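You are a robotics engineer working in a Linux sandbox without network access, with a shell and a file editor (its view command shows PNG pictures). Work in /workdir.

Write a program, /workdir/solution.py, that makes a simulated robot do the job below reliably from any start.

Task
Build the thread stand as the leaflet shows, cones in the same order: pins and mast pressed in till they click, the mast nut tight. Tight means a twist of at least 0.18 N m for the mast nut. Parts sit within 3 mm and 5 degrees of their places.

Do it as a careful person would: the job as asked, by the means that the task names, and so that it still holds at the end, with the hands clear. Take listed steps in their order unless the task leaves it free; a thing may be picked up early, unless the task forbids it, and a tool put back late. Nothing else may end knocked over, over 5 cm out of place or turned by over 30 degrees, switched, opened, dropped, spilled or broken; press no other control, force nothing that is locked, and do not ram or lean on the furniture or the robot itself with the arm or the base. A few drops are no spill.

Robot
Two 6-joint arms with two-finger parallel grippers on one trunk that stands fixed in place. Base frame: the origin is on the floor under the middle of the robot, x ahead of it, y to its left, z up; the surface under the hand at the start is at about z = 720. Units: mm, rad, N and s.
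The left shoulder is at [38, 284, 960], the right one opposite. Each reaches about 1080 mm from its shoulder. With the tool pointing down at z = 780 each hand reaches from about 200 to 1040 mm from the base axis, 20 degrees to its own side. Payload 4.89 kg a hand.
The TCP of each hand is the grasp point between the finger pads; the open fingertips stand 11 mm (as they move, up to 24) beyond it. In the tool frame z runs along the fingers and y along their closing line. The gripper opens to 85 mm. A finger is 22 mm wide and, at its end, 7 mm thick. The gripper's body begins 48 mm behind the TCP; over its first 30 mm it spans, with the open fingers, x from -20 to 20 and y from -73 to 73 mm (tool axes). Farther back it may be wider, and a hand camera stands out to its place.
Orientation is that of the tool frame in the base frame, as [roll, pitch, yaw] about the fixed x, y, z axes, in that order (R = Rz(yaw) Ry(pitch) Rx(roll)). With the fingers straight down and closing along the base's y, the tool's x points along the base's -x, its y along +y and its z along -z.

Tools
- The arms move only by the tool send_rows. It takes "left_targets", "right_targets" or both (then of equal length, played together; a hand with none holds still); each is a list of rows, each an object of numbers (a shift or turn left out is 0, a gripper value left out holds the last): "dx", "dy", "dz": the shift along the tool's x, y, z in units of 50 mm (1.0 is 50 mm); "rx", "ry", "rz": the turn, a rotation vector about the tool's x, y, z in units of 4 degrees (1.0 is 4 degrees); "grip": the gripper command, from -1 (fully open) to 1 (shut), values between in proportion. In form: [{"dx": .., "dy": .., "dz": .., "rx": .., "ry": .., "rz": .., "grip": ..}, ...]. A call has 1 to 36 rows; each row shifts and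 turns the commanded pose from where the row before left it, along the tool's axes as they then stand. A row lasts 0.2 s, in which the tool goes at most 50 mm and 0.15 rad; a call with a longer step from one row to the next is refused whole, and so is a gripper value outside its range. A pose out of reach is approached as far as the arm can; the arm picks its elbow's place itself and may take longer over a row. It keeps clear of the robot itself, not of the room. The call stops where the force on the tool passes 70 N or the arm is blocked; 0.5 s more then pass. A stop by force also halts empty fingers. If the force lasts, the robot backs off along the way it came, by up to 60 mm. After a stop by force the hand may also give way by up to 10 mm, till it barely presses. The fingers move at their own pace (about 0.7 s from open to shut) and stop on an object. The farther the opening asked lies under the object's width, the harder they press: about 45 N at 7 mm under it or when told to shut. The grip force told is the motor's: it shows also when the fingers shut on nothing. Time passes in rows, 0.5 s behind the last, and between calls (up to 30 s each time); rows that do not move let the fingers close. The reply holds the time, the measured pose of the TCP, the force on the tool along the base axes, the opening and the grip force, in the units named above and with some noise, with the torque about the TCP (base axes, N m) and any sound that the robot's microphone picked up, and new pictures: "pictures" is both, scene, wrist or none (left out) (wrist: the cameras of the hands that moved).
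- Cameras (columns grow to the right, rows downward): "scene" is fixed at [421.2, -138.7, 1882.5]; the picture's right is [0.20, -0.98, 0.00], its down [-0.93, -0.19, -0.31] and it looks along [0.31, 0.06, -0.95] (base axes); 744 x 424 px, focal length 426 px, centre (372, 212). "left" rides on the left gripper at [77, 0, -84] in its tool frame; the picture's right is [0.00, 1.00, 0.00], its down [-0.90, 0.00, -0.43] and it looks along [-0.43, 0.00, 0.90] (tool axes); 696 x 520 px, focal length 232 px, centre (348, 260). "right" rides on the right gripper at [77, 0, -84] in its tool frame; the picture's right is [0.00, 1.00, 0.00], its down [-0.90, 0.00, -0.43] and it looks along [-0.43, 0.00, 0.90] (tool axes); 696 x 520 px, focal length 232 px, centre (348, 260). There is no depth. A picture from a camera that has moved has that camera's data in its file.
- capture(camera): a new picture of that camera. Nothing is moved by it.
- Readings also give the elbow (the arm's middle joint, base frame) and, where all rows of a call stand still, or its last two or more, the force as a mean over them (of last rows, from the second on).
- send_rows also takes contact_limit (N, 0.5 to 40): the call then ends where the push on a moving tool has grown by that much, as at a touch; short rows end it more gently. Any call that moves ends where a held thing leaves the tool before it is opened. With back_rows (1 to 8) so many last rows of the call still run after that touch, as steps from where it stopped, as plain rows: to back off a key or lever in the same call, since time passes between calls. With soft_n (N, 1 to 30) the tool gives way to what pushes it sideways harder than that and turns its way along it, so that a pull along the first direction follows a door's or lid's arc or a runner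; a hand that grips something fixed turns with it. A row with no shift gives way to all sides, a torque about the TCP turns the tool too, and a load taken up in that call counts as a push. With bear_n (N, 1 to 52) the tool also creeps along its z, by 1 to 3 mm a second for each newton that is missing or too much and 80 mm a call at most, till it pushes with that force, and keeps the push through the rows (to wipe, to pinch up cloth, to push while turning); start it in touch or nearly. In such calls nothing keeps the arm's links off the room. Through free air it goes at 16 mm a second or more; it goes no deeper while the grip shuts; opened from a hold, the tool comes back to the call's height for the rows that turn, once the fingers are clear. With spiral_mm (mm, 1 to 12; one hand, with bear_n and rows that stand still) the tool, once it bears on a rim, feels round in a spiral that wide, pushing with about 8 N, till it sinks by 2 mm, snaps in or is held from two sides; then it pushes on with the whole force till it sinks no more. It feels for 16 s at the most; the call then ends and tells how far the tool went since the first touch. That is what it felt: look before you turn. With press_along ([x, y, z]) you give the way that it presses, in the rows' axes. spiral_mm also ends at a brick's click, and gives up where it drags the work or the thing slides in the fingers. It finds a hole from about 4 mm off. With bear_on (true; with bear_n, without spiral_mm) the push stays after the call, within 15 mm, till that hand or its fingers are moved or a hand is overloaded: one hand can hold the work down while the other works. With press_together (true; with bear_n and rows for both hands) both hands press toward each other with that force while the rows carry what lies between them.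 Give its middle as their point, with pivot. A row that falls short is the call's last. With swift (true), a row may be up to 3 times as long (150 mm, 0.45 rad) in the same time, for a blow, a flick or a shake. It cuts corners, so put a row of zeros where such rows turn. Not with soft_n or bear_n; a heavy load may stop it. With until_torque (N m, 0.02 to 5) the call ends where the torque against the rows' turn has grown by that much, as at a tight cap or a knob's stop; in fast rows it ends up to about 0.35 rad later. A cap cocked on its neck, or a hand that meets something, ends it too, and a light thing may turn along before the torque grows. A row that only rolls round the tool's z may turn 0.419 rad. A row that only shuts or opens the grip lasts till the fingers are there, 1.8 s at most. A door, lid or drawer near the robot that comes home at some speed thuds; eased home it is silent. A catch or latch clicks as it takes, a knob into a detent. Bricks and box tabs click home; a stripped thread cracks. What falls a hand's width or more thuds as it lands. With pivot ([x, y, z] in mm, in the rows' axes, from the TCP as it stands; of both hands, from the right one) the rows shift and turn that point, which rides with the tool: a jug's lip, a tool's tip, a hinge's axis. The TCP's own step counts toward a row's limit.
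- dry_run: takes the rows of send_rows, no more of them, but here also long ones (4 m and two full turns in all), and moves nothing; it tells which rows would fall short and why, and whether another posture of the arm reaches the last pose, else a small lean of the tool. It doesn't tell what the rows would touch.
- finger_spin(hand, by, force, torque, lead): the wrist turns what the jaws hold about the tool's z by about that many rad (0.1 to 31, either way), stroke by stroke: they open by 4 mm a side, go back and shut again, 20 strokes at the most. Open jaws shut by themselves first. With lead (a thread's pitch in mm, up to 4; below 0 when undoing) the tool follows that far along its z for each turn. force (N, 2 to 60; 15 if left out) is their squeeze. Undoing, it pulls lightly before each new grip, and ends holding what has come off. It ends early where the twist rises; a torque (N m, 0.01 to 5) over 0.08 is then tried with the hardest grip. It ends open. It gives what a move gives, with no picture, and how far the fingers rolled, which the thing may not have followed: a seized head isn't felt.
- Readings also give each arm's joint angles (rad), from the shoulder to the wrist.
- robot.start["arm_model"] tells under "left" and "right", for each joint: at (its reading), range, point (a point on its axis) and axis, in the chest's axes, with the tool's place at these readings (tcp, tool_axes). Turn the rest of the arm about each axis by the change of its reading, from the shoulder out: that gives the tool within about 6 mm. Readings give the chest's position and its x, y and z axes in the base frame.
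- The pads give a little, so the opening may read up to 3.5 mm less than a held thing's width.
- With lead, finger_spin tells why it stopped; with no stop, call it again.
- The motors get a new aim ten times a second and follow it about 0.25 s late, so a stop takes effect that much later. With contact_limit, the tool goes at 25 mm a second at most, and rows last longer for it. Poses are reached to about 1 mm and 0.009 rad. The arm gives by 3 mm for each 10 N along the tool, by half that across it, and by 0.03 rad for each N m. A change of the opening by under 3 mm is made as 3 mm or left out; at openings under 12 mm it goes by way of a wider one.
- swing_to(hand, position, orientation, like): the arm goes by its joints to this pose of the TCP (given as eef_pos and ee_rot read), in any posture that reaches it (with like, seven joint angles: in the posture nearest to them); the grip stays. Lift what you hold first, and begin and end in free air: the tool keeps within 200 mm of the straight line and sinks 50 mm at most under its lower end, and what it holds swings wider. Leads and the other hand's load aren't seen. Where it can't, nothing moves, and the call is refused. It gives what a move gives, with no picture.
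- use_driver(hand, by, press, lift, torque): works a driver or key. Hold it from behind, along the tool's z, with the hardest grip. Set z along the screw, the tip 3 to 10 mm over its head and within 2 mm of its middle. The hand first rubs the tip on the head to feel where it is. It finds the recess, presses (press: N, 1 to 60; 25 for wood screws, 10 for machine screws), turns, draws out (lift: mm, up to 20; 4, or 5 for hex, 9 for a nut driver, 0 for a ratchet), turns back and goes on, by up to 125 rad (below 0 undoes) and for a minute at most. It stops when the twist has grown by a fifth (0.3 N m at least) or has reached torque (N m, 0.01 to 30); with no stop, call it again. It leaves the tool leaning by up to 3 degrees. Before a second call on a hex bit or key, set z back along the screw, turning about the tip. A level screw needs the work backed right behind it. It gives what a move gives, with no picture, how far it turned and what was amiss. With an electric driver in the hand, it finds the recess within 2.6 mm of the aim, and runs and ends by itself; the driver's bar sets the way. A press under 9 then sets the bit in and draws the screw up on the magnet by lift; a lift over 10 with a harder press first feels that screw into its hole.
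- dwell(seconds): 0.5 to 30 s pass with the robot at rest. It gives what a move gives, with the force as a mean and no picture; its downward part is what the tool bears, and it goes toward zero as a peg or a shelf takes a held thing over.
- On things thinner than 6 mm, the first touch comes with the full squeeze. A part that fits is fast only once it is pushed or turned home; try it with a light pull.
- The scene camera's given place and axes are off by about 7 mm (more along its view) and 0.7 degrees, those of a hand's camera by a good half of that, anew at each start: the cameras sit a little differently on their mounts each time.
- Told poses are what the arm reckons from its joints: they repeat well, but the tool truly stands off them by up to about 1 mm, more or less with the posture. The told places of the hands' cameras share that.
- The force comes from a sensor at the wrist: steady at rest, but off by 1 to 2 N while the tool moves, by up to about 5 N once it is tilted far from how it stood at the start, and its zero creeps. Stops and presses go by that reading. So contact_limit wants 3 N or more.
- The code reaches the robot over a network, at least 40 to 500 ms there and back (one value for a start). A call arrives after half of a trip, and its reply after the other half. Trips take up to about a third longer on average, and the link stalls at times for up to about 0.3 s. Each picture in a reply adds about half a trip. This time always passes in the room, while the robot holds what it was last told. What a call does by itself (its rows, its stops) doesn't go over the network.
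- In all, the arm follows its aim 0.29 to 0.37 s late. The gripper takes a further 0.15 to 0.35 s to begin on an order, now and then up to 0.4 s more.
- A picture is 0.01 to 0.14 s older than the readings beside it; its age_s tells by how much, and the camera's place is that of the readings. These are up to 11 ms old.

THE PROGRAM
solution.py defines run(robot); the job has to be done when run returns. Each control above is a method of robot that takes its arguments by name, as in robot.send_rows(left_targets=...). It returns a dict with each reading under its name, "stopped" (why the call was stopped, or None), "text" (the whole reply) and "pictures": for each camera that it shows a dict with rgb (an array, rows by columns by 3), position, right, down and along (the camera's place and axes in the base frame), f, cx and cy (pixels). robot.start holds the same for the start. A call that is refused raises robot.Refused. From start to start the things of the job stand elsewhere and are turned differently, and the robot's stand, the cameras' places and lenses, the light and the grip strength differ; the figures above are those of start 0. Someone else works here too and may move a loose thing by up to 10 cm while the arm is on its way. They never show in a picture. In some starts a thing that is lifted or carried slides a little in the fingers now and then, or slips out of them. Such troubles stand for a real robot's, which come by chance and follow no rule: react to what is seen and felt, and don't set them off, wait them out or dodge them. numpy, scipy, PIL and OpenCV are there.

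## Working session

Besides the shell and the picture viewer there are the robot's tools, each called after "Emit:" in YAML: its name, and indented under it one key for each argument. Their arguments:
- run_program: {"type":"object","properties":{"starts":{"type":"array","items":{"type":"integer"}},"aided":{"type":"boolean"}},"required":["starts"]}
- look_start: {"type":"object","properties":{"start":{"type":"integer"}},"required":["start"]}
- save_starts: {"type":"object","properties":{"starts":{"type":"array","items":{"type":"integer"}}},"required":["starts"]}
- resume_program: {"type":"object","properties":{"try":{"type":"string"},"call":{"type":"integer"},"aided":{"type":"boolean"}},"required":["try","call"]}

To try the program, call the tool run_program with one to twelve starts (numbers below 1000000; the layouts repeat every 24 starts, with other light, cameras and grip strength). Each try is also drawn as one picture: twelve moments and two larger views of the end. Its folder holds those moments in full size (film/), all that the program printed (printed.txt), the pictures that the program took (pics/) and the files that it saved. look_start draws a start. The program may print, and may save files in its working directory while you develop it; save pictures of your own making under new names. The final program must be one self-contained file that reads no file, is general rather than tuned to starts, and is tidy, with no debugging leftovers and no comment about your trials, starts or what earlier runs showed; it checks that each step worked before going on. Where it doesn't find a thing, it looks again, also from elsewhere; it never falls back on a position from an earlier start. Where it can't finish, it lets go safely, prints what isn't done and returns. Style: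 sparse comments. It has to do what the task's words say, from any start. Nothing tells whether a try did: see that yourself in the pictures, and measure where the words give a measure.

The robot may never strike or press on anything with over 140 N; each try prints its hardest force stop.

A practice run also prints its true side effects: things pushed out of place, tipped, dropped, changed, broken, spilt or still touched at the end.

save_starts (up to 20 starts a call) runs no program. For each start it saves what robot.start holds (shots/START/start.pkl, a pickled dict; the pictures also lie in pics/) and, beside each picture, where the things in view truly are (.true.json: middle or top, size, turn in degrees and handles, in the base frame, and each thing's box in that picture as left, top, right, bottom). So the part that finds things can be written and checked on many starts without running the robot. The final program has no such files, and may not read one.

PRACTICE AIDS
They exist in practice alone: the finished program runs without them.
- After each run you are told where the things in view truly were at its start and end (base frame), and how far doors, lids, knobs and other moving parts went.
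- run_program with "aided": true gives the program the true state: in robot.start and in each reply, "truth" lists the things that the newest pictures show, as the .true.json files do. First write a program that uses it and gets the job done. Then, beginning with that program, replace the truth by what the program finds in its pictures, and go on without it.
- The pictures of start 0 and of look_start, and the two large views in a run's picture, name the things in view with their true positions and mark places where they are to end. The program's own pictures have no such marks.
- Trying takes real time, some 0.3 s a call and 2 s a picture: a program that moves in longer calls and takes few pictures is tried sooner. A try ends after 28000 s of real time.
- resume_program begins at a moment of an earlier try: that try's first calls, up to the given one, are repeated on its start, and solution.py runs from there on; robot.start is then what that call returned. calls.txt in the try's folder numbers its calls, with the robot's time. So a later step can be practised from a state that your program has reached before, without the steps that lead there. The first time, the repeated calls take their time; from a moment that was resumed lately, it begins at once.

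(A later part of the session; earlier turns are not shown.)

```bash
cd /workdir && cat src/d_find.py
```

```text
CONE_TONES = {"brown": (-1.0, 0.28, 0.31), "blue": (-0.66, -0.3, -0.31),
              "yellow": (-0.2, 0.26, 1.2), "white": (0.05, 0.02, 0.06)}


def tint(red, yellow, slack):
    return lambda _, r, y: np.exp(-((r - red) / slack) ** 2 - ((y - yellow) / (1.5 * slack)) ** 2)


def redness(light, red, yellow):
    return step_up(red, 0.45, 0.8)


def brassiness(light, red, yellow):
    return step_up(yellow, 0.5, 0.85)


def feltiness(light, red, yellow):
    return step_up(-light, 0.3, 0.55) * tint(0, 0, 0.12)(light, red, yellow)


def darkness(light, red, yellow):
    return step_up(-light, 0.2, 0.5) * tint(0, 0, 0.25)(light, red, yellow)


def creaminess(light, red, yellow):
    return step_up(light, -0.1, 0.15) * tint(0.03, 0.15, 0.06)(light, red, yellow)


def woodiness(light, red, yellow):
    return tint(0.28, 0.48, 0.15)(light, red, yellow)


def paperiness(light, red, yellow):
    return step_up(light, -0.15, 0.1) * step_up(yellow, 0.01, 0.06) * step_up(-yellow, -0.3, -0.2)


def gleam(pixels):
    """Light streaks up to that wide, as run along a steel pin."""
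    kernel = cv2.getStructuringElement(cv2.MORPH_ELLIPSE, (int(pixels) | 1,) * 2)
    return lambda light, *_: step_up(cv2.morphologyEx(cv2.GaussianBlur(light, (0, 0), 0.8), cv2.MORPH_TOPHAT, kernel),
                                     0.04, 0.25)


def bareness(light, red, yellow):
    return (abs(light) < 0.4) * (abs(red) < 0.1) * (abs(yellow) < 0.1)


def within(r0, r1):
    return lambda x, y: (np.hypot(x, y) >= r0) & (np.hypot(x, y) < r1)


def boxed(half_x, half_y, rim=0, gap=2):
    inside = lambda x, y, more: (abs(x) < half_x + more) & (abs(y) < half_y + more)
    return lambda x, y: inside(x, y, rim) & ~inside(x, y, gap) if rim else inside(x, y, 0)


def nearest(views, point):
    """The closest views that show the point, all from one hand."""
    views = sorted((v for v in views if v.shows(point)), key=lambda v: norm(v.eye - point))
    return [v for v in views if v.arm is views[0].arm][:2]


def colour_of(cone, views):
    points = cone.to_world(np.outer(np.arange(15, 90, 10), UP))
    tones = [np.stack([view.sample(t, points[None])[0] for t in view.tones()], 1)[view.shows(points)] for view in views]
    tone = np.median(np.concatenate(tones + [np.zeros((1, 3))]), 0)
    return min(CONE_TONES, key=lambda name: norm((tone - CONE_TONES[name]) * [0.2, 1, 0.7]))


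def find_upright(kind, views, plan, z):
    """All round parts of this kind that stand on the level z, the best match first."""
    if kind is CONE:
        ring = plan.stencil(16, lambda x, y: within(10.8, 15)(x, y) + 0.5 * within(15, 30)(x, y))
        score = plan.blend(views, lightness, z + 116, ring)
    else:
        feature, level, hole, radius = {HOLDER: (redness, 22, 0, 19), NUT: (brassiness, 10, 0, 14),
                                        PAD: (feltiness, 7, 8, 28)}[kind]
        score = plan.contrast(plan.blend(views, feature, z + level), radius + 14,
                              within(hole, radius), within(radius + 3, radius + 12))
    found = []
    for xy, _ in plan.peaks(score, 0.33, 35):
        thing, match = fit(nearest(views, np.r_[xy, z + kind.height]), Thing(kind, np.r_[xy, z]))
        if match > 0.42:
            thing.colour = colour_of(thing, views) if kind is CONE else ""
            found.append((match, thing))
    return [thing for _, thing in sorted(found, key=lambda f: -f[0])]


def pad_board(pads, z):
    """The board and its pedestals, from the pads that lie on them."""
    things = [Thing(PEDESTAL, np.r_[pad.p[:2], z]) for pad in pads]
    if len(pads) == 4:
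        corners = np.array([pad.p[0] + 1j * pad.p[1] for pad in pads])
        middle = corners.mean()
        yaw = np.angle(-((corners - middle) ** 4).sum()) / 4
        things.append(Thing(BOARD, np.array([middle.real, middle.imag, z]), spin(yaw)))
    return things


def find_slab(kind, views, plan, z):
    """The base or the rack."""
    slab = kind.pieces[0]
    half_x, half_y, _ = slab.half
    image = plan.blend(views, creaminess if kind is BASE else woodiness, z + slab.z_top)
    score, yaw = plan.best_turns(image, np.hypot(half_x, half_y) + 20, boxed(half_x, half_y),
                                 boxed(half_x, half_y, 16), range(-90, 90, 3))
    for xy, cell in plan.peaks(score, 0.25, 100, 2):
        near = nearest(views, np.r_[xy, z + slab.z_top])
        fits = [fit(near, Thing(kind, np.r_[xy, z], spin(yaw[cell] + turn)), (8, 5, 3, 2, 1.5))
                for turn in ((0,) if kind is BASE else (0, np.pi))]
        thing, match = max(fits, key=lambda f: f[1])
        if match > 0.45:
            return thing


def find_leaflet(views, plan, z, base):
    """By the step from the table to the paper along its lower edge."""
    image = plan.blend(views, paperiness, z) * (plan.xy[..., 0] > base.p[0] + 60)
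    strip = lambda x, y: (x > 0) & (x < 32) & (abs(y) < 212)
    around = lambda x, y: (x > -24) & (x < 32) & (abs(y) < 270) & ~((x > 0) & (abs(y) < 220))
    score, yaw = plan.best_turns(image, 272, strip, around, range(-30, 31, 2))
    for xy, cell in plan.peaks(score, 0.15, 100, 1):
        return fit(views, Thing(LEAFLET, np.r_[xy, z], spin(yaw[cell])), (20, 12, 6, 3))[0]


def look_of(part):
    if part.kind is CONE:
        return tint(*CONE_TONES[part.colour][1:], 0.25)
    return {PAD: feltiness, HOLDER: redness, GUIDE: darkness, NUT: brassiness}.get(part.kind, tint(0, 0.05, 0.3))


def guess_strays(part, views, bench):
    """Poses in which a part like this may have come to rest, each with a score."""
    plan, guesses = Plan(((bench.wall + 430) / 2, 0), ((bench.wall - 390) / 2, 780)), []
    for posture, floor in itertools.product(part.kind.postures, (0, 18)):
        half_x, half_y, half_z = np.ptp(part.kind.skin @ posture.T, axis=0) / 2
        image = plan.blend(views, look_of(part), bench.z + floor + half_z)
        score, yaw = plan.best_turns(image, np.hypot(half_x, half_y) + 22, boxed(half_x, half_y),
                                     boxed(half_x, half_y, 20, 9), np.arange(0, 180, min(300 / half_x, 15)))
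        for xy, cell in plan.peaks(score, 0.14, 50, 5 + int(half_x / 25)):
            turns = (0, np.pi) if half_x > 40 else np.radians(np.arange(0, 360, 30))
            for guess in (bench.rest(part, posture, xy, yaw[cell] + turn) for turn in turns):
                if not any(norm(guess.p - g.p) < 3 and norm((guess.R - g.R)[:, 2 if g.kind.round else slice(3)]) < 0.1
                           for _, g in guesses):
                    guesses.append((score[cell], guess))
    return guesses


def novelty(thing, news):
    """How much the pictures have changed where the thing's upper part would show."""
    points = thing.skin[thing.skin[:, 2] > thing.middle[2]]
    changes = [view.sample(view.fresh.astype(np.float32), points[None])[0][view.shows(points)] for view in news]
    return np.concatenate(changes + [[0.3]]).mean()


def trace_pin(guess, views, bench, spread, unseen=0.0):
    """Lays a pin on the gleam near the guess; spread gives how far along, across and up (mm), in yaw and in slope."""
    known = hulls_of(*[t for t in bench.things if t.kind in PARTS + (LEAFLET,) and t is not guess])
    images = [np.where(v.hand | v.cover(known), unseen, gleam(2 + 10 * v.f / norm(v.eye - guess.middle))(*v.tones()))
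              for v in views]
    images = [cv2.GaussianBlur(image, (0, 0), 1) for image in images]
    along, weights = np.r_[np.linspace(-42, 42, 15), -57, -50, 50, 57], np.r_[np.ones(15), -np.ones(4) / 2] / 15
    yaw, rng = np.arctan2(guess.axis[1], guess.axis[0]), np.random.default_rng(0)
    poses = np.r_[0, 0, 0, yaw, np.arcsin(guess.axis[2])] + spread * rng.normal(size=(4000, 5))
    for shrink in 0.6 ** np.arange(2, 10):
        axes = heading(poses[:, 3]) * np.cos(poses[:, 4:]) + UP * np.sin(poses[:, 4:])
        points = (guess.middle + poses[:, :3] @ spin(yaw).T)[:, None] + axes[:, None] * along[:, None]
        points[..., 2] += np.maximum(bench.ground(points[:, :15]) + 5 - points[:, :15, 2], 0).max(1, keepdims=True)
        match = np.mean([view.sample(image, points + 2.5 * UP) for view, image in zip(views, images)], 0) @ weights
        best = np.argsort(0.008 * points[:, 7, 2] - match)[:30]
        poses = np.repeat(poses[best], 40, 0) + shrink * np.array(spread) * rng.normal(size=(1200, 5))
    axis = axes[best[0]]
    side = unit(np.cross(UP, axis))
    return Thing(PIN, points[best[0], 7] - 45 * axis, np.c_[np.cross(side, axis), side, axis]), match[best[0]]


def refit(thing, views, bench, blockers=()):
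    """Corrects the pose of a thing that should be about where it was."""
    if thing.kind is PIN:
        return trace_pin(thing, views, bench, (3, 3, 0, 0.04, 0), 0.4)
    found = fit(views, thing, blockers=blockers)
    if found[1] < 0.4 and not thing.upright:  # it may have rolled
        found = fit(views, thing, (16, 10, 6, 3, 1.5), blockers=blockers)
    return found


def collar_seen(mast, views):
    """How black the pictures are where the mast's collar should be."""
    faces = mast.to_world(COLLAR.middle + CIRCLE[::9] * COLLAR.half)
    spots = [(view, faces[norm(faces - view.eye, axis=1).argmin()]) for view in views]
    lights = [np.mean(view.sample(view.rgb, spot[None, None]) / view.arm.table_colour)
              for view, spot in spots if view.shows(spot)]
    return np.mean(1 - step_up(np.array(lights), 0.4, 0.65)) if lights else 0.0


def racked_mast(rack, fitted):
    """The mast as it leans in the rack. A lean towards its narrow sides is left out: the jaws will right that."""
    upright = Thing(MAST, rack.at(0, RACK_MAST, RACK_FLOOR), rack.R)
    leans = [np.zeros(3), *CIRCLE[::6] * [5, 8, 0], *CIRCLE[::3] * [9, 15, 0]]
    found, match = max((fitted(in_hole(upright, lean), (14, 9, 6, 3, 1.5), in_hole, (5, 5, 5)) for lean in leans),
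                       key=lambda f: f[1])
    upright.R = spin(found.yaw)
    mast = in_hole(upright, np.array([0, 100 * pitch_of(found, found.yaw), 0]))
    mast.on = rack
    return mast, match + 0.04


def recognise(guesses, views, bench, turns=1):
    """The guess that suits the views best, fitted to them, and how well it does.

    A long part is tried all along its line, in up to that many of the ways in which it may be turned."""
    if not views:
        return guesses[0], 0.0
    low = min(guess.middle[2] for guess in guesses)
    blockers = [t for t in bench.things if t.kind in PARTS and t.at(0, 0, t.kind.height)[2] > low + 10]

    def fitted(guess, reaches=(10, 6, 3, 1.5), *freedom):
        found, match = fit(views, guess, reaches, *freedom, blockers=blockers, strict=True)
        return found, match * (0.6 + 0.4 * collar_seen(found, views) if found.kind is MAST else 1)

    fits, loose = [], [guess for guess in guesses if not guess.on]
    for guess in [guess for guess in guesses if guess.on]:
        if guess.kind is MAST and guess.on.kind is RACK:
            fits.append(racked_mast(guess.on, fitted))
            continue
        exposed, bias = (Thing(PIN_TOP, guess.p), -0.05) if guess.kind is PIN else (guess, 0.04)
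        found, match = fitted(exposed, (8, 5, 3, 1.5))
        fits.append((guess, (match + bias) * (apart(found.p, guess.p) < 9)))
    if loose and loose[0].kind is PIN:
        traced = [trace_pin(guess, views, bench, (18, 9, 6, 0.2, 0.25)) for guess in loose[:3]]
        for spread in ((25, 9, 6, 0.2, 0.25), (20, 3, 3, 0.05, 0.1)):
            traced.append(trace_pin(max(traced, key=lambda f: f[1])[0], views, bench, spread))
        fits += [(pin, match - 0.2) for pin, match in traced]
    elif loose:
        flat = sorted(map(fitted, loose), key=lambda f: -f[1])
        distinct = [a for i, (a, _) in enumerate(flat) if all(norm(a.R - b.R) > 1 for b, _ in flat[:i])]
        for best in distinct[:turns]:
            yaw = best.lengthwise
            length = np.ptp(best.skin @ heading(yaw))
            for slide in np.arange(9, 0.4 * length * (length > 80), 9):
                spots = [best.middle + s * slide * heading(yaw) for s in (-1, 1)]
                flat += [fitted(bench.rest(best, spin(-yaw) @ best.R, spot[:2], yaw)) for spot in spots]
        for (level, _), reach in itertools.product(sorted(flat, key=lambda f: -f[1])[:6], (5, 11)):
            part, match = fitted(level, (reach, 0.6 * reach, 2.5, 1.5), in_space, (10,) * 6)
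            sunk = (bench.ground(part.skin, -2) - part.skin[:, 2]).max() > 4
            if part.skin[:, 2].min() > bench.z - 4 and norm(part.middle - level.middle) < 25:
                fits.append((part, match - 0.07 - 0.2 * sunk))
        fits += flat
    return max(fits, key=lambda f: f[1])
```

```bash
cd /workdir && sed -n 305,365p src/f_job.py && cat core.py && cat rp.py && cat t11.py
```

```text
        if not self.missing():
            self.remember(views)

    def berths(self, wanted):
        """The holes and posts into or onto which a part like this may have fallen."""
        bench = self.bench
        places = self.rack_places(wanted.kind, bench.one(RACK))
        if wanted.kind is bench.seats[0].kind:
            places += [Thing(s.kind, s.p, s.R, wanted.colour, s.on) for s in bench.seats if s.kind is wanted.kind]
        return [place for place in places if all(apart(place.p, t.p) > 6 for t in bench.all(wanted.kind))]

    def seek(self, wanted, views, earlier):
        bench = self.bench
        known = [t for t in bench.things if t.kind in PARTS + (LEAFLET,)]
        gone = [t for t in self.stock if t.kind in PARTS and not any(
            k.kind is t.kind and norm(k.p - t.p) < 4 for k in known)]
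        news = [view.news(old, gone, known) for view, old in itertools.zip_longest(views, earlier)]
        berths = self.berths(wanted)
        guesses = guess_strays(wanted, news, bench) + [(novelty(place, news) - 0.3, place) for place in berths]
        guesses, leads = sorted(guesses, key=lambda g: -g[0]), []
        while guesses:
            score, spot = guesses[0][0], guesses[0][1].middle
            near = [guess for _, guess in guesses if apart(guess.middle, spot) < 35]
            guesses = [g for g in guesses if g[1] not in near]
            part, match = recognise(near, nearest(views, spot), bench)
            leads.append(((score + 2 * match) * 0.65 ** sum(apart(spot, dud) < 35 for dud in self.duds), part, near))
        leads.sort(key=lambda lead: -lead[0])
        leads = [a for i, a in enumerate(leads) if all(apart(a[1].middle, b[1].middle) > 20 for b in leads[:i])]
        note("guesses", wanted, [(p.middle.round(), round(float(s), 2)) for s, p, _ in leads[:6]])  #DEV
        suspects = [lead[1] for lead in leads[:5]] + [Thing(SHEAF, t.p) if t.kind is MAST else t for t in berths]
        best, found = 0.55, None
        for score, part, near in leads[:3]:
            close = self.inspect(part, suspects)
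            if len(close) < 2:
                close += nearest(views, part.middle)[:1]
            part, match = recognise([part] + near, close, bench, 4)
            note("recognised", part, part.middle, part.axis.round(2).tolist(), match, score, bool(part.on))  #DEV
            if match > 0.37 - 0.05 * self.futile and match + score / 4 > best:
                best, found = match + score / 4, part
            if best > 0.75:
                break
            self.duds.append(near[0].middle)
        if found:
            self.adopt(found)

    def inspect(self, thing, suspects):
        """Close views of a thing from three sides."""
        bench = self.bench
        height = max(150, 0.7 * np.ptp(thing.kind.skin, axis=0).max(), 1.25 * np.ptp(thing.skin[:, 2]))
        bench.suspects = suspects
        try:
            rounds = [[bench.vantage(arm, thing.middle, arm.bearing(thing.p) + turn, height)
                       for turn in (np.pi, 1.2, -1.2)] for arm in self.arms]
            ways = min(rounds, key=lambda ways: sum(min(way.cost, 30) for way in ways))
            views = [self.look_from(way.arm, way.q) for way in ways
                     if way.cost < np.inf and bench.route(way.arm, way.q, 85)[2] > 3]
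        finally:
            bench.suspects = []
        self.ascend(ways[0].arm)
        return views

import glob as _g
import os as _o
for _f in sorted(_g.glob('/workdir/'+_o.environ.get('SRC','src')+'/[a-y]_*.py')): exec(compile(open(_f).read(),_f,'exec'))
note=lambda *a: None
np.set_printoptions(suppress=True,precision=2,linewidth=170)
import dev, data, glob, pickle, time
from mont import mont
class FakeRobot:
    def __init__(s,start): s.start=start
def load_survey(start):
    L=dev.log(glob.glob(f'/workdir/runs/01[123]_start{start}')[0])
    arms={s:Arm(FakeRobot(L[0][2]),s) for s in ('left','right')}; V={'left':[],'right':[]}
    for name,kw,rep in L[1:]:
        if name=='send_rows':
            for s in arms:
                if s+'_targets' in kw: arms[s].read(rep)
        elif kw['camera'] in arms: V[kw['camera']].append(View(dev.pic(rep['pictures'][kw['camera']]),arms[kw['camera']]))
    return arms,V,L[0][2]['truth']+[t for _,_,r in L[1:] for t in r.get('truth',[])]
def save(ims,cols,scale=1,name='a'):
    mont([np.ascontiguousarray(np.clip(i if i.ndim==3 else np.dstack([i]*3),0,255).astype(np.uint8)[...,::-1]) for i in ims],cols,f'/workdir/v/{name}.png',scale)
def overlay(view,things,zoom=3,pad=25,box=None,text=''):
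    pts=[]
    for t in things:
        e=edge_points(view,t,view.hand); pts.append(view.project(t.to_world(e[:,0])))
    pts=np.concatenate(pts) if pts else np.zeros((0,2))
    if box is None:
        c=(pts.min(0)+pts.max(0))/2 if len(pts) else view.project(things[0].p); h=(np.ptp(pts,axis=0).max()/2+pad) if len(pts) else 60
    else: c,h=np.array(box[:2]),box[2]
    S=zoom if zoom>20 else int(2*h*zoom); k=S/(2*h)
    M=np.array([[-k,0,S/2+k*c[0]],[0,-k,S/2+k*c[1]]])
    im=cv2.warpAffine(np.clip(view.rgb,0,255).astype(np.uint8),M,(S,S),flags=cv2.INTER_CUBIC)
    for p in pts@M[:,:2].T+M[:,2]: cv2.circle(im,(int(p[0]*8),int(p[1]*8)),8,(0,255,0),-1,cv2.LINE_AA,3)
    cv2.putText(im,text,(2,12),0,0.42,(255,0,255),1)
    return im
def calibrated(s):
    arms,V,T=load_survey(s); cal=pickle.load(open('/workdir/cal.pkl','rb'))
    for side,a in arms.items():
        a.camera_fix,a.table,a.table_colour=cal[s,side]; a.table=getattr(a,"table",None) or 720
        for v in V[side]: v.refresh()
    T=list({(t['name'],round(t['centre'][0]),round(t['centre'][1])):t for t in T}.values())
    return arms,V,T
class _A: pass
def old(path,width=85):
    rep=pickle.load(open('/workdir/runs/'+path+'.pkl','rb')); side,p=list(rep['pictures'].items())[0]
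    a=_A(); a.held=None; a.camera_fix=np.load('/workdir/fix_l.npy' if side=='left' else '/workdir/fix_c.npy'); a.table=getattr(a,"table",None) or 720; a.width=width
    M=np.array([p['right'],p['down'],p['along']]); a.R=M.T@np.array([[0,1,0],[-.9,0,-.43],[-.43,0,.9]]); a.p=np.array(p['position'])-a.R@[77,0,-84]
    a.table_colour=np.full(3,140.); v=View(p,a); P=Plan((700,0),(250,500),10).level(720); a.table_colour=np.median(v.sample(v.rgb,P)[v.shows(P)],0)
    return v
def replay(run):
    """views of a dev run by call number, with the calibration that the run found"""
    L=dev.log(run if '/' in str(run) else glob.glob(f'/workdir/runs/{run}*')[0])
    arms={s:Arm(FakeRobot(L[0][2]),s) for s in ('left','right')}; V={}; lazy={}
    import copy
    for i,(name,kw,rep) in enumerate(L[1:],1):
        if name!='capture':
            for s in arms:
                if s+'_eef_pos' in rep: arms[s].read(rep)
        elif kw['camera'] in arms: lazy[i]=(rep['pictures'][kw['camera']],copy.copy(arms[kw['camera']]))
    cf=dev.rundir(run if '/' in str(run) else glob.glob(f'/workdir/runs/{run}*')[0])+'/cal.pkl'
    import os
    if os.path.exists(cf): cal=pickle.load(open(cf,'rb'))
    else:
        cal={}
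        for s,a in arms.items():
            ids=[i for i in lazy if lazy[i][1].side==s][:10]; vs=[]
            for i in ids: v=View(dev.pic(lazy[i][0]),lazy[i][1]); v.arm=a; vs.append(v)
            P=Plan((700,0),(250,400),10).level(720); a.table_colour=np.median([np.median(v.sample(v.rgb,P)[v.shows(P)],0) for v in vs[:4]],0)
            fix,z=calibrate(vs[4:],find_guide(vs[:4],Plan(),738)); cal[s]=(fix,z-28,a.table_colour)
        pickle.dump(cal,open(cf,'wb'))
    def view(i):
        p,a=lazy[i]; a.camera_fix,a.table,a.table_colour=cal[a.side]; a.table=getattr(a,"table",None) or 720
        return View(dev.pic(p),a)
    return L,view,np.mean([c[1] for c in cal.values()])
# replays a logged run with the source that made it; dumps every stray search to cases/
import sys,os,glob,pickle,numpy as np,dev
run,srcdir=sys.argv[1],sys.argv[2]; d=glob.glob(f'/workdir/runs/{run}')[0]; L=dev.log(d)
os.makedirs(f'/workdir/tmp/{run}',exist_ok=True); os.chdir(f'/workdir/tmp/{run}')
G={'__name__':'sol'}
import types; mod=types.ModuleType('sol'); sys.modules['sol']=mod; G=mod.__dict__
for f in sorted(glob.glob(f'/workdir/{srcdir}/[a-y]_*.py')): exec(compile(open(f).read(),f,'exec'),G)
for f in sys.argv[3:]: exec(compile(open('/workdir/'+f).read(),f,'exec'),G)
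class End(Exception): pass
class R:
    def __init__(s): s.start=L[0][2]; s.n=0; s.clock=0; s.Refused=KeyError
    def __getattr__(s,name):
        def call(**kw):
            s.n+=1
            if s.n>=len(L): raise End('log ended')
            if L[s.n][0]!=name: raise End(f'diverged at {s.n}')
            rep=dict(L[s.n][2]); s.clock=rep.get('clock',s.clock)
            if rep.get('pictures'): rep['pictures']={k:dev.pic(p) for k,p in rep['pictures'].items()}
            return rep
        return call
rob=R(); G['REC']=rob; G['note']=lambda *a:None; G['dev']=dev
_look=G['Hands'].look
def look(self,arm):
    v=_look(self,arm); v.n=rob.n; return v
G['Hands'].look=look
plain=lambda t:dict(kind=t.kind.name,p=t.p.copy(),R=t.R.copy(),colour=t.colour,mounted=t.mounted,on=t.on.kind.name if t.on else None)
cases=[]; S=G['Stocktaker']; _seek=S.seek; _insp=S.inspect; _adopt=S.adopt
def seek(self,wanted,views,earlier):
    b=self.bench
    cases.append(dict(run=run,n=rob.n,wanted=plain(wanted),things=[plain(t) for t in b.things],seats=[plain(t) for t in b.seats],stock=[plain(t) for t in self.stock],z=b.z,wall=b.wall,views=[v.n for v in views],earlier=[v.n for v in earlier],inspections=[],adopted=None))
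    _seek(self,wanted,views,earlier)
def inspect(self,thing,*a):
    vs=_insp(self,thing,*a); cases[-1]['inspections'].append((plain(thing),[v.n for v in vs])); return vs
def adopt(self,part):
    cases[-1]['adopted']=plain(part); _adopt(self,part)
S.seek,S.inspect,S.adopt=seek,inspect,adopt
job=G['Job'](rob)
try: job.build()
except Exception as e: print(run,'ended',repr(e),rob.n,len(L))
os.makedirs('/workdir/cases',exist_ok=True); pickle.dump(cases,open(f'/workdir/cases/{run}.pkl','wb')); print(run,len(cases),'cases')
import sys,glob,dev,numpy as np
from scipy.spatial.transform import Rotation
np.set_printoptions(suppress=True,precision=1,linewidth=200)
L=dev.log(glob.glob(f'/workdir/runs/{sys.argv[1]}')[0]); lo,hi=int(sys.argv[2]),int(sys.argv[3])
for i in range(lo,hi+1):
    name,kw,rep=L[i]
    if name=='capture':
        tr=[(t['name'],np.array(t['centre']),t.get('tilt')) for t in rep.get('truth',[]) if any(w in t['name'] for w in sys.argv[4:])]
        print(i,'capture',kw['camera'],tr); continue
    side='left' if 'left_targets' in kw or kw.get('hand')=='left' else 'right'
    rows=kw.get(side+'_targets',[]); R=Rotation.from_euler('xyz',rep[side+'_ee_rot']).as_matrix()
    print(i,name,side,len(rows),{k:v for k,v in kw.items() if 'targets' not in k and k!='press_along'},np.array(rep[side+'_eef_pos']),'yaw %.2f tilt %.2f'%(np.arctan2(-R[0,1],R[1,1]),np.arctan2(-R[2,0],-R[2,2])),'F',np.array(rep[side+'_ft_force']),'w',rep[side+'_grip_width'],rep[side+'_gripper_force'],(rep['stopped'] or '')[20:80],[l for l in rep['text'].split('\n') if 'heard' in l])
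```

```bash
cd /workdir && cat src/b_shapes.py
```

```text
# ---------------------------------------------------------------- the kit
# Sizes in mm. A part's frame has its origin under its middle, z up, y along its length.

LIGHT, DARK = (0.3, 0.3, 0.3), (-0.3, -0.3, -0.3)
RED, WARM, ANY = (0.7, -0.7, 0), (0.7, 0, -0.7), (0, 0, 0)
CIRCLE = heading(np.arange(36) * np.pi / 18)
SQUARE = np.array([[1, -1, 0], [1, 1, 0], [-1, 1, 0], [-1, -1, 0.0]])


def disc(z, r, y=0):
    return CIRCLE * r + [0, y, z]


def oblong(z, half_x, half_y):
    return SQUARE * [half_x, half_y, 0] + [0, 0, z]


class Round:
    def __init__(self, z0, z1, r0, r1=None):
        self.z, self.r = (z0, z1), (r0, r1 or r0)
        self.low, self.high = disc(z0, self.r[0]), disc(z1, self.r[1])

    def roof(self, p, margin):
        """The height of its top over the points, or 0 beside it."""
        return (np.hypot(p[..., 0], p[..., 1]) < self.r[1] + margin) * self.z[1]

    def distance(self, p):
        side = np.hypot(p[..., 0], p[..., 1]) - np.interp(p[..., 2], self.z, self.r)
        end = np.maximum(self.z[0] - p[..., 2], p[..., 2] - self.z[1])
        return np.hypot(np.maximum(side, 0), np.maximum(end, 0)) + np.minimum(np.maximum(side, end), 0)


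class Block:
    def __init__(self, z0, z1, half_x, half_y):
        self.middle, self.half = UP * (z0 + z1) / 2, np.array([half_x, half_y, (z1 - z0) / 2])
        self.low, self.high, self.z_top = oblong(z0, half_x, half_y), oblong(z1, half_x, half_y), z1

    def roof(self, p, margin):
        return ((abs(p) - self.half)[..., :2].max(-1) < margin) * self.z_top

    def distance(self, p):
        d = abs(p - self.middle) - self.half
        return norm(np.maximum(d, 0), axis=-1) + np.minimum(d.max(-1), 0)


class Tent:
    """The leaflet with its prop; the printed face rises from the y axis."""

    def __init__(self, half_y, depth, height):
        self.half_y, self.depth, self.height = half_y, depth, height
        self.low = oblong(0, depth / 2, half_y) + [depth / 2, 0, 0]
        self.high = oblong(height, 1, half_y) + [depth, 0, 0]

    def roof(self, p, margin):
        return (abs(p[..., 1]) < self.half_y + margin) * np.maximum(p[..., 0] + margin, 0) * self.height / self.depth

    def distance(self, p):
        face = (p[..., 2] * self.depth - p[..., 0] * self.height) / np.hypot(self.depth, self.height)
        d = np.stack([face, abs(p[..., 1]) - self.half_y, p[..., 2] - self.height], -1)
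        return norm(np.maximum(d, 0), axis=-1) + np.minimum(d.max(-1), 0)


@dataclass(eq=False)
class Kind:
    name: str
    pieces: list
    outline: tuple = None  # how the part's colour differs from what lies around it
    marks: list = field(default_factory=list)  # anticlockwise flat loops, with how inside differs from outside
    round: bool = True
    postures: tuple = ()  # in which it can come to rest, its length along x

    @property
    def height(self):
        return self.pieces[-1].high[0, 2]

    @cached_property
    def skin(self):
        """Points all over the surface."""
        points = []
        for piece in self.pieces:
            for share in np.linspace(0, 1, 2 + int((piece.high[0, 2] - piece.low[0, 2]) / 14)):
                loop = (piece.low + share * (piece.high - piece.low))[::3 if isinstance(piece, Round) else 1]
                for a, b in zip(loop, np.roll(loop, -1, 0)):
                    points += list(np.linspace(a, b, 1 + int(norm(b - a) / 16), endpoint=False))
        for r in np.arange(7, self.pieces[0].low[0, 0] - 5, 10) if self.round else ():
            points += list(disc(0, r)[::4])
        return np.array(points)

    @cached_property
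    def radius(self):
        return norm(self.skin, axis=1).max()


PLACES = (135, 55, -55, -135)
RACK_PINS, RACK_MAST, RACK_FLOOR = (95, 50, 5, -40), -90, 6
CONE_ORDER = ("brown", "blue", "yellow", "white")
STANDING, LYING, INVERTED = pitched(0), pitched(np.pi / 2), pitched(np.pi)
ACROSS = np.pi / 2

BASE = Kind("base", [Block(0, 18, 42, 175), Block(18, 44, 13, 17)], round=False, marks=[
    (oblong(18, 42, 175), LIGHT), (oblong(44, 6.7, 10.7), DARK), *[(disc(18, 6, y), DARK) for y in PLACES]])
RACK = Kind("rack", [Block(0, 40, 30, 120)], WARM, round=False, marks=[
    (disc(39, 11.2, RACK_MAST), DARK), *[(disc(39, 5.8, y), DARK) for y in RACK_PINS]])
BOARD = Kind("pad board", [Block(0, 4, 79, 79)], round=False)
PEDESTAL = Kind("pedestal", [Round(0, 18, 12)])
CRADLE = Kind("cradle", [Block(0, 4, 19, 88)], round=False)
TRESTLE = Kind("trestle", [Block(0, 18, 19, 7)], round=False)
LEAFLET = Kind("leaflet", [Tent(210, 152, 263)], round=False, marks=[
    (np.array([[0, 210, 0], [0, -210, 0], [152, -210, 263], [152, 210, 263.0]]), LIGHT)])
FLAT = (BASE, RACK, BOARD, PEDESTAL, CRADLE, TRESTLE)

PIN = Kind("pin", [Round(0, 86, 5), Round(86, 90, 5, 3.5)], ANY, postures=(LYING,))
PAD = Kind("pad", [Round(0, 7, 28)], DARK, [(disc(7, 7), ANY)], postures=(STANDING,))
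HOLDER = Kind("holder", [Round(0, 24, 21, 18.5), Round(24, 40, 12)], RED, [(disc(40, 5.5), DARK)],
              postures=(STANDING, LYING, INVERTED))
CONE = Kind("cone", [Round(0, 9, 27), Round(9, 98, 29.3, 20.8), Round(98, 115, 14.9, 14.2)], ANY,
            [(disc(116, 10.8), DARK)], postures=(STANDING, LYING))
COLLAR = Block(210, 215, 8.5, 12.5)
MAST = Kind("mast", [Block(0, 210, 5, 9), COLLAR, Block(215, 224, 5, 9), Round(224, 236, 3)], ANY,
            [(np.r_[COLLAR.low[[i - 1, i]], COLLAR.high[[i, i - 1]]], DARK) for i in range(4)],
            round=False, postures=(LYING, LYING @ spin(ACROSS)))
GUIDE = Kind("guide", [Block(0, 10, 11, 148)], marks=[(disc(10, 7, y), LIGHT) for y in PLACES],
             round=False, postures=(spin(ACROSS),))
NUT = Kind("nut", [Round(0, 3, 9), Round(4, 15.2, 13.6)], WARM, [(disc(16, 3.1), DARK), (disc(0, 4)[::-1], DARK)],
           postures=(STANDING, LYING, INVERTED))
PARTS, PRESSED = (PIN, PAD, HOLDER, CONE, MAST, GUIDE, NUT), (PIN, MAST)

FINGERTIPS = Kind("fingertips", [Block(0, 8, 1, 1)], round=False)
SHEAF = Kind("leaning mast", [Round(0, 236, 12, 45)])
EYELET = Kind("eyelet", [], marks=[(disc(0, 7), LIGHT)])
PIN_TOP = Kind("pin", [Round(70, 86, 5), Round(86, 90, 5, 3.5)], ANY, [(disc(90, 3.5), ANY)])
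SOCKET = Kind("socket", [], marks=[(oblong(44, 6.7, 10.7), DARK), (oblong(44, 13, 17), ANY)], round=False)


@dataclass(eq=False)
class Thing:
    kind: Kind
    p: np.ndarray
    R: np.ndarray = field(default_factory=lambda: np.eye(3))
    colour: str = ""
    on: "Thing" = None  # what carries it
    mounted: bool = False

    def __str__(self):
        return f"{self.colour} {self.kind.name}".strip()

    @property
    def yaw(self):
        return np.arctan2(-self.R[0, 1], self.R[1, 1])

    @property
    def axis(self):
        return self.R[:, 2]

    @property
    def upright(self):
        return self.axis[2] > 0.98

    @property
    def middle(self):
        return self.at(0, 0, self.kind.height / 2)

    @property
    def skin(self):
        return self.to_world(self.kind.skin)

    @property
    def lengthwise(self):
        """The yaw along which it is longest."""
        x, y = np.linalg.svd(self.skin[:, :2] - self.skin[:, :2].mean(0), full_matrices=False)[2][0]
        return np.arctan2(y, x)

    def shifted(self, shift):
        return Thing(self.kind, self.p + shift, self.R, self.colour)

    def at(self, *local):
        return self.p + self.R @ np.array(local, float)

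    def to_world(self, points):
        return points @ self.R.T + self.p

    def carried(self, p, R):
        return Thing(self.kind, p + R @ self.p, R @ self.R, self.colour)

    def seen_from(self, p, R):
        return self.carried(-R.T @ p, R.T)

    def distance(self, points):
        local = (points - self.p) @ self.R
        return np.min([piece.distance(local) for piece in self.kind.pieces], 0)


def mismatch(a, b):
    """How far the farthest point of one thing is from its place in the other; half turns of bars don't count."""
    if a.kind.round:
        return max(norm(a.p - b.p), norm(a.middle - b.middle), 0.5 * a.kind.radius * norm(a.axis - b.axis))
    return norm(a.p - b.p) + 100 * (abs(wrap(a.yaw - b.yaw, np.pi)) + norm(a.axis - b.axis))


def needs_standing(part):
    return not part.upright and part.kind not in PRESSED


def fingertip(width):
    """How far the fingertips stand beyond the TCP."""
    return np.sqrt(57 ** 2 - (width / 2 - 6) ** 2) - 32.5


def hand_hulls(width):
    gap, tip = width / 2, fingertip(width)
    finger = list(itertools.product((-11.5, 11.5), (gap, gap + 13), (tip - 40, tip)))
    linkage = [(s * x, y, z) for s in (-1, 1) for x, y, z in (
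        (15, gap, tip - 38), (15, gap + 33, tip - 42), (20, 73, -90), (20, 5, -76), (20, gap - 1, tip - 48))]
    palm = list(itertools.product((-20, 20), (-30, 30), (-90, -48)))
    return [np.array(palm)] + [np.array(h) * [1, s, 1] for h in (finger, linkage) for s in (-1, 1)]


def finger_points(width, opening):
    """The outline of the fingertips, from shut on this width to open."""
    tip = fingertip(width)
    return np.array([(x, s * y, tip - h) for x in (-11, 0, 11) for h, back in ((0, 7), (6, 12), (15, 12), (24, 12))
                     for y in (width / 2 + 3, opening / 2 + back) for s in (-1, 1)])


def hand_spheres(width):
    gap, tip = width / 2, fingertip(width)
    finger = [(x, gap + y, tip - h, r) for x in (-6, 6) for y, h, r in ((4, 4.5, 5), (5.5, 14, 6.5), (5.5, 25, 6.5))]
    side = finger + [(0, gap + 8, tip - 36, 13), (0, gap + 18, tip - 48, 16), (0, 54, -68, 20), (0, 54, -88, 20),
                     (0, 27, -68, 20)]
    rest = [(0, 0, -68, 20), (0, 0, -92, 24), (-38, 0, -98, 24), (80, 0, -100, 22), (52, 0, -112, 16),
            *[(0, 0, -h, 42) for h in (132, 165, 200, 240, 268)]]
    return np.array([(x, s * y, z, r) for s in (-1, 1) for x, y, z, r in side] + rest, float)
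```

```bash
cd /workdir && cat > t61.py <<'EOF'
import sys,glob,dev,numpy as np
for d in sorted(glob.glob('/workdir/runs/0[23]*_start*')):
    try: L=dev.log(d)
    except Exception as e: continue
    for i,(name,kw,rep) in enumerate(L[1:],1):
        t=rep.get('text','')
        if 'short' in t or 'out of reach' in t:
            print(d.split('/')[-1],i,name,rep.get('stopped'),[k for k in rep if not k.startswith(('left_','right_'))],[l for l in t.split('\n') if 'short' in l or 'reach' in l])
EOF
OMP_NUM_THREADS=1 timeout 550 python t61.py 2>&1 | cut -c1-520 | head -50
```

```text
031_start180 427 send_rows None ['stopped', 'text', 'clock', 'right hand out of reach, approached as far as the arm can', "right joints allow a turn about the tool's z of", 'chest position', 'chest axes', 'stops so far', 'pictures'] ['right hand out of reach, approached as far as the arm can: row 5 (row 5: joint 3 at its end (1 is at the shoulder); short by 29.0 mm and 0.0 rad)']
031_start180 439 send_rows None ['stopped', 'text', 'clock', 'right hand out of reach, approached as far as the arm can', "right joints allow a turn about the tool's z of", 'chest position', 'chest axes', 'stops so far', 'pictures'] ["right hand out of reach, approached as far as the arm can: row 3 (row 3: the arm can't take that pose from this posture; short by 28.0 mm and 0.0 rad)"]
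031_start180 443 send_rows None ['stopped', 'text', 'clock', 'right hand out of reach, approached as far as the arm can', "right joints allow a turn about the tool's z of", 'chest position', 'chest axes', 'stops so far', 'pictures'] ["right hand out of reach, approached as far as the arm can: row 1 (row 1: the arm can't take that pose from this posture; short by 43.0 mm and 0.0 rad)"]
031_start180 447 send_rows None ['stopped', 'text', 'clock', 'right hand out of reach, approached as far as the arm can', "right joints allow a turn about the tool's z of", 'chest position', 'chest axes', 'stops so far', 'pictures'] ["right hand out of reach, approached as far as the arm can: row 1 (row 1: the arm can't take that pose from this posture; short by 42.0 mm and 0.0 rad)"]
031_start180 452 send_rows None ['stopped', 'text', 'clock', 'right hand out of reach, approached as far as the arm can', "right joints allow a turn about the tool's z of", 'chest position', 'chest axes', 'stops so far', 'pictures'] ["right hand out of reach, approached as far as the arm can: row 1 (row 1: the arm can't take that pose from this posture; short by 42.0 mm and 0.0 rad)"]
031_start180 453 send_rows None ['stopped', 'text', 'clock', 'right hand out of reach, approached as far as the arm can', "right joints allow a turn about the tool's z of", 'chest position', 'chest axes', 'stops so far', 'pictures'] ["right hand out of reach, approached as far as the arm can: row 1 (row 1: the arm can't take that pose from this posture; short by 41.0 mm and 0.0 rad)"]
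031_start180 459 send_rows None ['stopped', 'text', 'clock', 'right hand out of reach, approached as far as the arm can', "right joints allow a turn about the tool's z of", 'chest position', 'chest axes', 'stops so far', 'pictures'] ['right hand out of reach, approached as far as the arm can: row 9 (row 9: joint 3 at its end (1 is at the shoulder); short by 4.0 mm and 0.0 rad)']
031_start180 462 send_rows None ['stopped', 'text', 'clock', 'right hand out of reach, approached as far as the arm can', "right joints allow a turn about the tool's z of", 'chest position', 'chest axes', 'stops so far', 'pictures'] ['right hand out of reach, approached as far as the arm can: row 9 (row 9: joint 3 at its end (1 is at the shoulder); short by 28.0 mm and 0.0 rad)']
031_start180 464 send_rows None ['stopped', 'text', 'clock', 'right hand out of reach, approached as far as the arm can', "right joints allow a turn about the tool's z of", 'chest position', 'chest axes', 'stops so far', 'pictures'] ['right hand out of reach, approached as far as the arm can: row 1 (row 1: joint 3 at its end (1 is at the shoulder); short by 3.0 mm and 0.052 rad)']
031_start180 468 send_rows None ['stopped', 'text', 'clock', 'right hand out of reach, approached as far as the arm can', "right joints allow a turn about the tool's z of", 'chest position', 'chest axes', 'stops so far', 'pictures'] ["right hand out of reach, approached as far as the arm can: row 6 (row 6: the arm would meet the robot's body; short by 28.0 mm and 0.0 rad)"]
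031_start180 471 send_rows None ['stopped', 'text', 'clock', 'right hand out of reach, approached as far as the arm can', "right joints allow a turn about the tool's z of", 'chest position', 'chest axes', 'stops so far', 'pictures'] ['right hand out of reach, approached as far as the arm can: row 2 (row 2: joint 6 at its end (1 is at the shoulder); short by 32.0 mm and 0.017 rad)']
```

```bash
cd /workdir && OMP_NUM_THREADS=1 python t11.py 031_start180 410 480 2>&1 | cut -c1-220; grep -n "" runs/031_start180/notes.txt | sed -n '1,200p' | cut -c1-260 | awk -F: '$1>0' | grep -n -E "^[0-9]+:(\[?)(4[0-9][0-9]|39[0-9]) " | head -40
```

```text
410 send_rows right 1 {} [ 929.6 -159.2 1059.4] yaw -2.49 tilt -0.35 F [-1.5  1.3  0.2] w 84.8 0.1  []
411 capture right []
412 send_rows right 17 {} [ 800.6 -322.6  882.4] yaw -0.34 tilt 0.00 F [-0.7  0.6  0.3] w 84.8 0.0  []
413 send_rows right 8 {} [ 799.8 -320.8  790.6] yaw -0.34 tilt 0.00 F [-0.8  0.8  0.5] w 84.8 0.0  []
414 capture right []
415 send_rows right 7 {} [ 882.8 -246.6  881. ] yaw -0.34 tilt 0.00 F [-0.1  0.2 -0.4] w 84.8 0.1  []
416 send_rows right 8 {} [ 883.7 -248.1  790.6] yaw -0.34 tilt 0.00 F [-0.5  0.6  0.4] w 84.8 0.0  []
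417 capture right []
418 send_rows right 13 {} [ 885.3 -297.6  881.5] yaw 0.71 tilt -0.00 F [-0.4  0.7  0. ] w 84.8 0.0  []
419 send_rows right 8 {} [ 885.  -297.2  790.5] yaw 0.71 tilt -0.00 F [-1.2  0.3 -0.5] w 84.8 0.1  []
420 capture right []
421 send_rows right 9 {} [ 884.6 -296.1 1021.8] yaw 0.71 tilt -0.00 F [-0.4  0.6 -0.2] w 84.8 0.1  []
422 send_rows right 12 {} [ 907.1 -437.4  882.3] yaw -0.50 tilt 0.00 F [-1.   1.4  0.5] w 84.8 0.1  []
423 send_rows right 8 {} [ 905.1 -437.5  791.4] yaw -0.49 tilt 0.00 F [-2.6  0.9  3. ] w 85.6 1.0  []
424 capture right []
425 send_rows right 9 {} [ 981.9 -420.4  890.1] yaw -1.01 tilt 0.31 F [-7.4  4.9 12.1] w 84.0 0.0  []
426 send_rows right 7 {} [ 986.4 -420.3  883.1] yaw -0.98 tilt 0.35 F [-12.4  -0.5   2.7] w 82.8 0.0 ght hand): the force on the tool passed its limit at 74 N (t []
427 send_rows right 17 {} [ 985.3 -419.8  993.3] yaw -0.98 tilt 0.34 F [ 0.3 -0.7 -0.7] w 84.8 0.0  []
428 send_rows left 6 {} [ 640.5  430.3 1056.1] yaw 0.00 tilt -0.01 F [-0.3 -0.6 -0.1] w 85.2 0.0  []
429 send_rows left 1 {} [ 640.4  429.9 1059.5] yaw 0.00 tilt -0.01 F [-0.1 -0.5 -0.4] w 85.2 0.1  []
430 capture left []
431 send_rows right 13 {} [551.9 -97.3 917.7] yaw -0.98 tilt 0.35 F [ 0.1 -0.2 -1.1] w 84.8 0.0  []
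432 send_rows left 8 {} [ 619.4  109.9 1057.1] yaw 0.00 tilt -0.01 F [ 0.1 -0.5  0. ] w 85.2 0.0  []
433 send_rows left 1 {} [ 620.4  109.9 1059.3] yaw 0.00 tilt -0.01 F [ 0.2 -0.5 -0.6] w 85.2 0.1  []
434 capture left []
435 send_rows right 12 {} [  66.4 -267.9 1068.8] yaw -0.98 tilt 0.35 F [ 0.5 -0.5 -0.1] w 84.8 0.0  []
436 send_rows left 5 {} [ 800.1   90.3 1058.6] yaw 0.00 tilt -0.01 F [-0.1 -0.8 -0.2] w 85.2 0.0  []
437 send_rows left 1 {} [ 800.5   90.3 1059.1] yaw 0.00 tilt -0.01 F [-0.3 -0.6 -0.4] w 85.2 0.0  []
438 capture left []
439 send_rows right 12 {} [  54.5 -366.3 1102. ] yaw -0.98 tilt 0.35 F [ 0.5 -1.1 -0.7] w 84.8 0.1  []
440 send_rows left 7 {} [ 830.4  400.4 1061.3] yaw 0.00 tilt -0.01 F [-0.1 -0.9 -0.5] w 85.2 0.1  []
441 send_rows left 1 {} [ 830.   399.3 1060.2] yaw 0.00 tilt -0.01 F [ 0. -1.  0.] w 85.2 0.1  []
442 capture left []
443 send_rows right 11 {} [  54.1 -367.3 1103.2] yaw -0.99 tilt 0.35 F [ 0.  -0.5 -0.3] w 84.8 0.2  []
444 send_rows left 21 {} [ 929.7  479.9 1059.1] yaw 2.70 tilt -0.34 F [ 0.2 -1.1 -0.7] w 85.2 0.0  []
445 send_rows left 1 {} [ 929.7  480.  1060.4] yaw 2.70 tilt -0.34 F [ 0.1 -1.3 -0.5] w 85.2 0.1  []
446 capture left []
447 send_rows right 11 {} [  54.2 -369.9 1102.8] yaw -0.99 tilt 0.36 F [ 0.9 -1.1 -0.9] w 84.8 0.0  []
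448 send_rows left 8 {} [ 930.5  160.1 1057.2] yaw 2.50 tilt -0.34 F [ 0.5 -0.5 -0.5] w 85.2 0.0  []
449 send_rows left 1 {} [ 930.2  159.9 1059.7] yaw 2.50 tilt -0.34 F [ 0.3 -0.8 -0.5] w 85.2 0.1  []
450 capture left []
451 send_rows left 20 {} [ 480.   599.8 1098.9] yaw 0.00 tilt -0.01 F [ 0.  -0.5 -0.1] w 85.2 0.1  []
452 send_rows right 14 {} [  54.7 -370.4 1102.8] yaw -0.99 tilt 0.37 F [-0.1 -1.3 -0.4] w 84.8 0.0  []
453 send_rows right 14 {} [  54.9 -371.1 1103.9] yaw -0.99 tilt 0.37 F [ 0.2 -1.1 -0.8] w 84.8 0.1  []
454 capture right []
455 send_rows right 8 {} [ 311.1 -177.8 1086.8] yaw -0.98 tilt 0.37 F [ 0.2 -1.5 -1.2] w 84.8 0.0  []
456 send_rows right 8 {} [ 534.1 -387.5 1172.3] yaw -0.98 tilt 0.37 F [ 0.  -1.4 -0.6] w 84.8 0.0  []
457 capture right []
458 send_rows right 5 {} [ 645.9 -514.8 1236.6] yaw -0.98 tilt 0.37 F [ 1.2 -1.1 -0.4] w 84.8 0.0  []
459 send_rows right 15 {} [ 921.6 -478.6 1164.1] yaw -0.98 tilt 0.37 F [ 0.1 -0.7 -0.3] w 84.8 0.0  []
460 capture right []
461 send_rows right 7 {} [ 679.5 -673.8 1183. ] yaw -0.98 tilt 0.37 F [ 0.6 -0.7  0. ] w 84.8 0.1  []
462 send_rows right 11 {} [ 920.9 -675.9 1132.9] yaw -0.98 tilt 0.38 F [-0.4  0.6 -0.8] w 84.8 0.0  []
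463 capture right []
464 send_rows right 21 {} [ 919.7 -679.6 1133.2] yaw -1.05 tilt 0.37 F [ 0.1 -1.1 -0.7] w 84.8 0.1  []
465 send_rows right 7 {} [ 756.  -747.4 1014.4] yaw -1.05 tilt 0.37 F [-0.6 -1.1 -0.4] w 84.8 0.0  []
466 capture right []
467 send_rows right 8 {} [ 454.6 -802.6  921.4] yaw -0.89 tilt 0.37 F [ 0.  -1.1 -0.2] w 84.8 0.0  []
468 send_rows right 19 {} [ 276.1 -704.2  819.4] yaw -0.90 tilt 0.36 F [-0.3 -1.1 -0.5] w 84.8 0.1  []
469 capture right []
470 send_rows right 24 {} [ 545.2 -825.3  796.3] yaw 2.14 tilt -0.42 F [-0.2 -1.1 -0.5] w 84.8 0.0  []
471 send_rows right 13 {} [ 506.3 -803.9  770.5] yaw 2.13 tilt -0.42 F [ 0.7 -1.6 -0.5] w 84.8 0.2  []
472 capture right []
473 send_rows right 10 {} [ 526.8 -730.2  750.7] yaw 1.23 tilt -0.45 F [-2.5 -3.4  5.2] w 85.2 0.1  []
474 send_rows right 14 {} [ 500.8 -700.6  745.8] yaw 1.24 tilt -0.46 F [-0.6  3.9  9.7] w 84.0 0.0 ght hand): the force on the tool passed its limit at 90 N (t []
475 send_rows right 16 {} [ 475.4 -598.8 1085.1] yaw 0.00 tilt 0.02 F [-0.9 -0.5 -0.5] w 81.6 0.1  []
476 send_rows left 6 {} [ 639.1  430.2 1056.1] yaw -0.00 tilt -0.01 F [ 0.1 -0.9  0.4] w 85.2 0.1  []
477 send_rows left 1 {} [ 640.2  430.  1060.2] yaw -0.00 tilt -0.01 F [-0.1 -0.9 -0.3] w 85.2 0.1  []
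478 capture left []
479 send_rows left 8 {} [ 619.5  110.2 1055.3] yaw -0.00 tilt -0.01 F [ 0.4 -0.8 -0.3] w 85.2 0.0  []
480 send_rows left 1 {} [ 620.4  109.1 1059.8] yaw -0.00 tilt -0.01 F [ 0.  -0.3 -0.4] w 85.2 0.1  []
64:64:411 t816 guesses pin [(array([ 794., -287.,  725.]), 1.18), (array([ 906., -403.,  725.]), 0.52), (array([ 836., -434.,  771.]), 0.41), (array([698., -75., 771.]), 0.35), (array([ 842., -389.,  771.]), 0.02), (array([ 698., -185.,  771.]), -0.12)]
65:65:421 t852 recognised pin [ 795.3 -294.3  724.8] [0.22, -0.98, 0.0] 0.43 1.18 False
66:66:426 t865 stop stopped in row 6 (right hand): the force on the tool passed its limit at 74 N (the reading [ 986.4 -420.3  883.1] [-12.4  -0.5   2.7]
67:67:426 t865 TROUBLE the right arm was stopped: stopped in row 6 (right hand): the force on the tool passed its limit at 74 N (the readings are from after the stop); the commanded pose is now the measured one
68:68:469 t935 guesses pin [(array([ 837., -434.,  771.]), 0.86), (array([1236., -402.,  725.]), 0.44), (array([1137., -750.,  725.]), 0.41), (array([ 843., -390.,  771.]), 0.37), (array([ 800., -294.,  725.]), 0.34), (array([1241., -199.,  725.]), 0.25)]
69:69:474 t965 stop stopped in row 3 (right hand): the force on the tool passed its limit at 90 N (the reading [ 500.8 -700.6  745.8] [-0.6  3.9  9.7]
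70:70:474 t965 TROUBLE the right arm was stopped: stopped in row 3 (right hand): the force on the tool passed its limit at 90 N (the readings are from after the stop); the commanded pose is now the measured one
```

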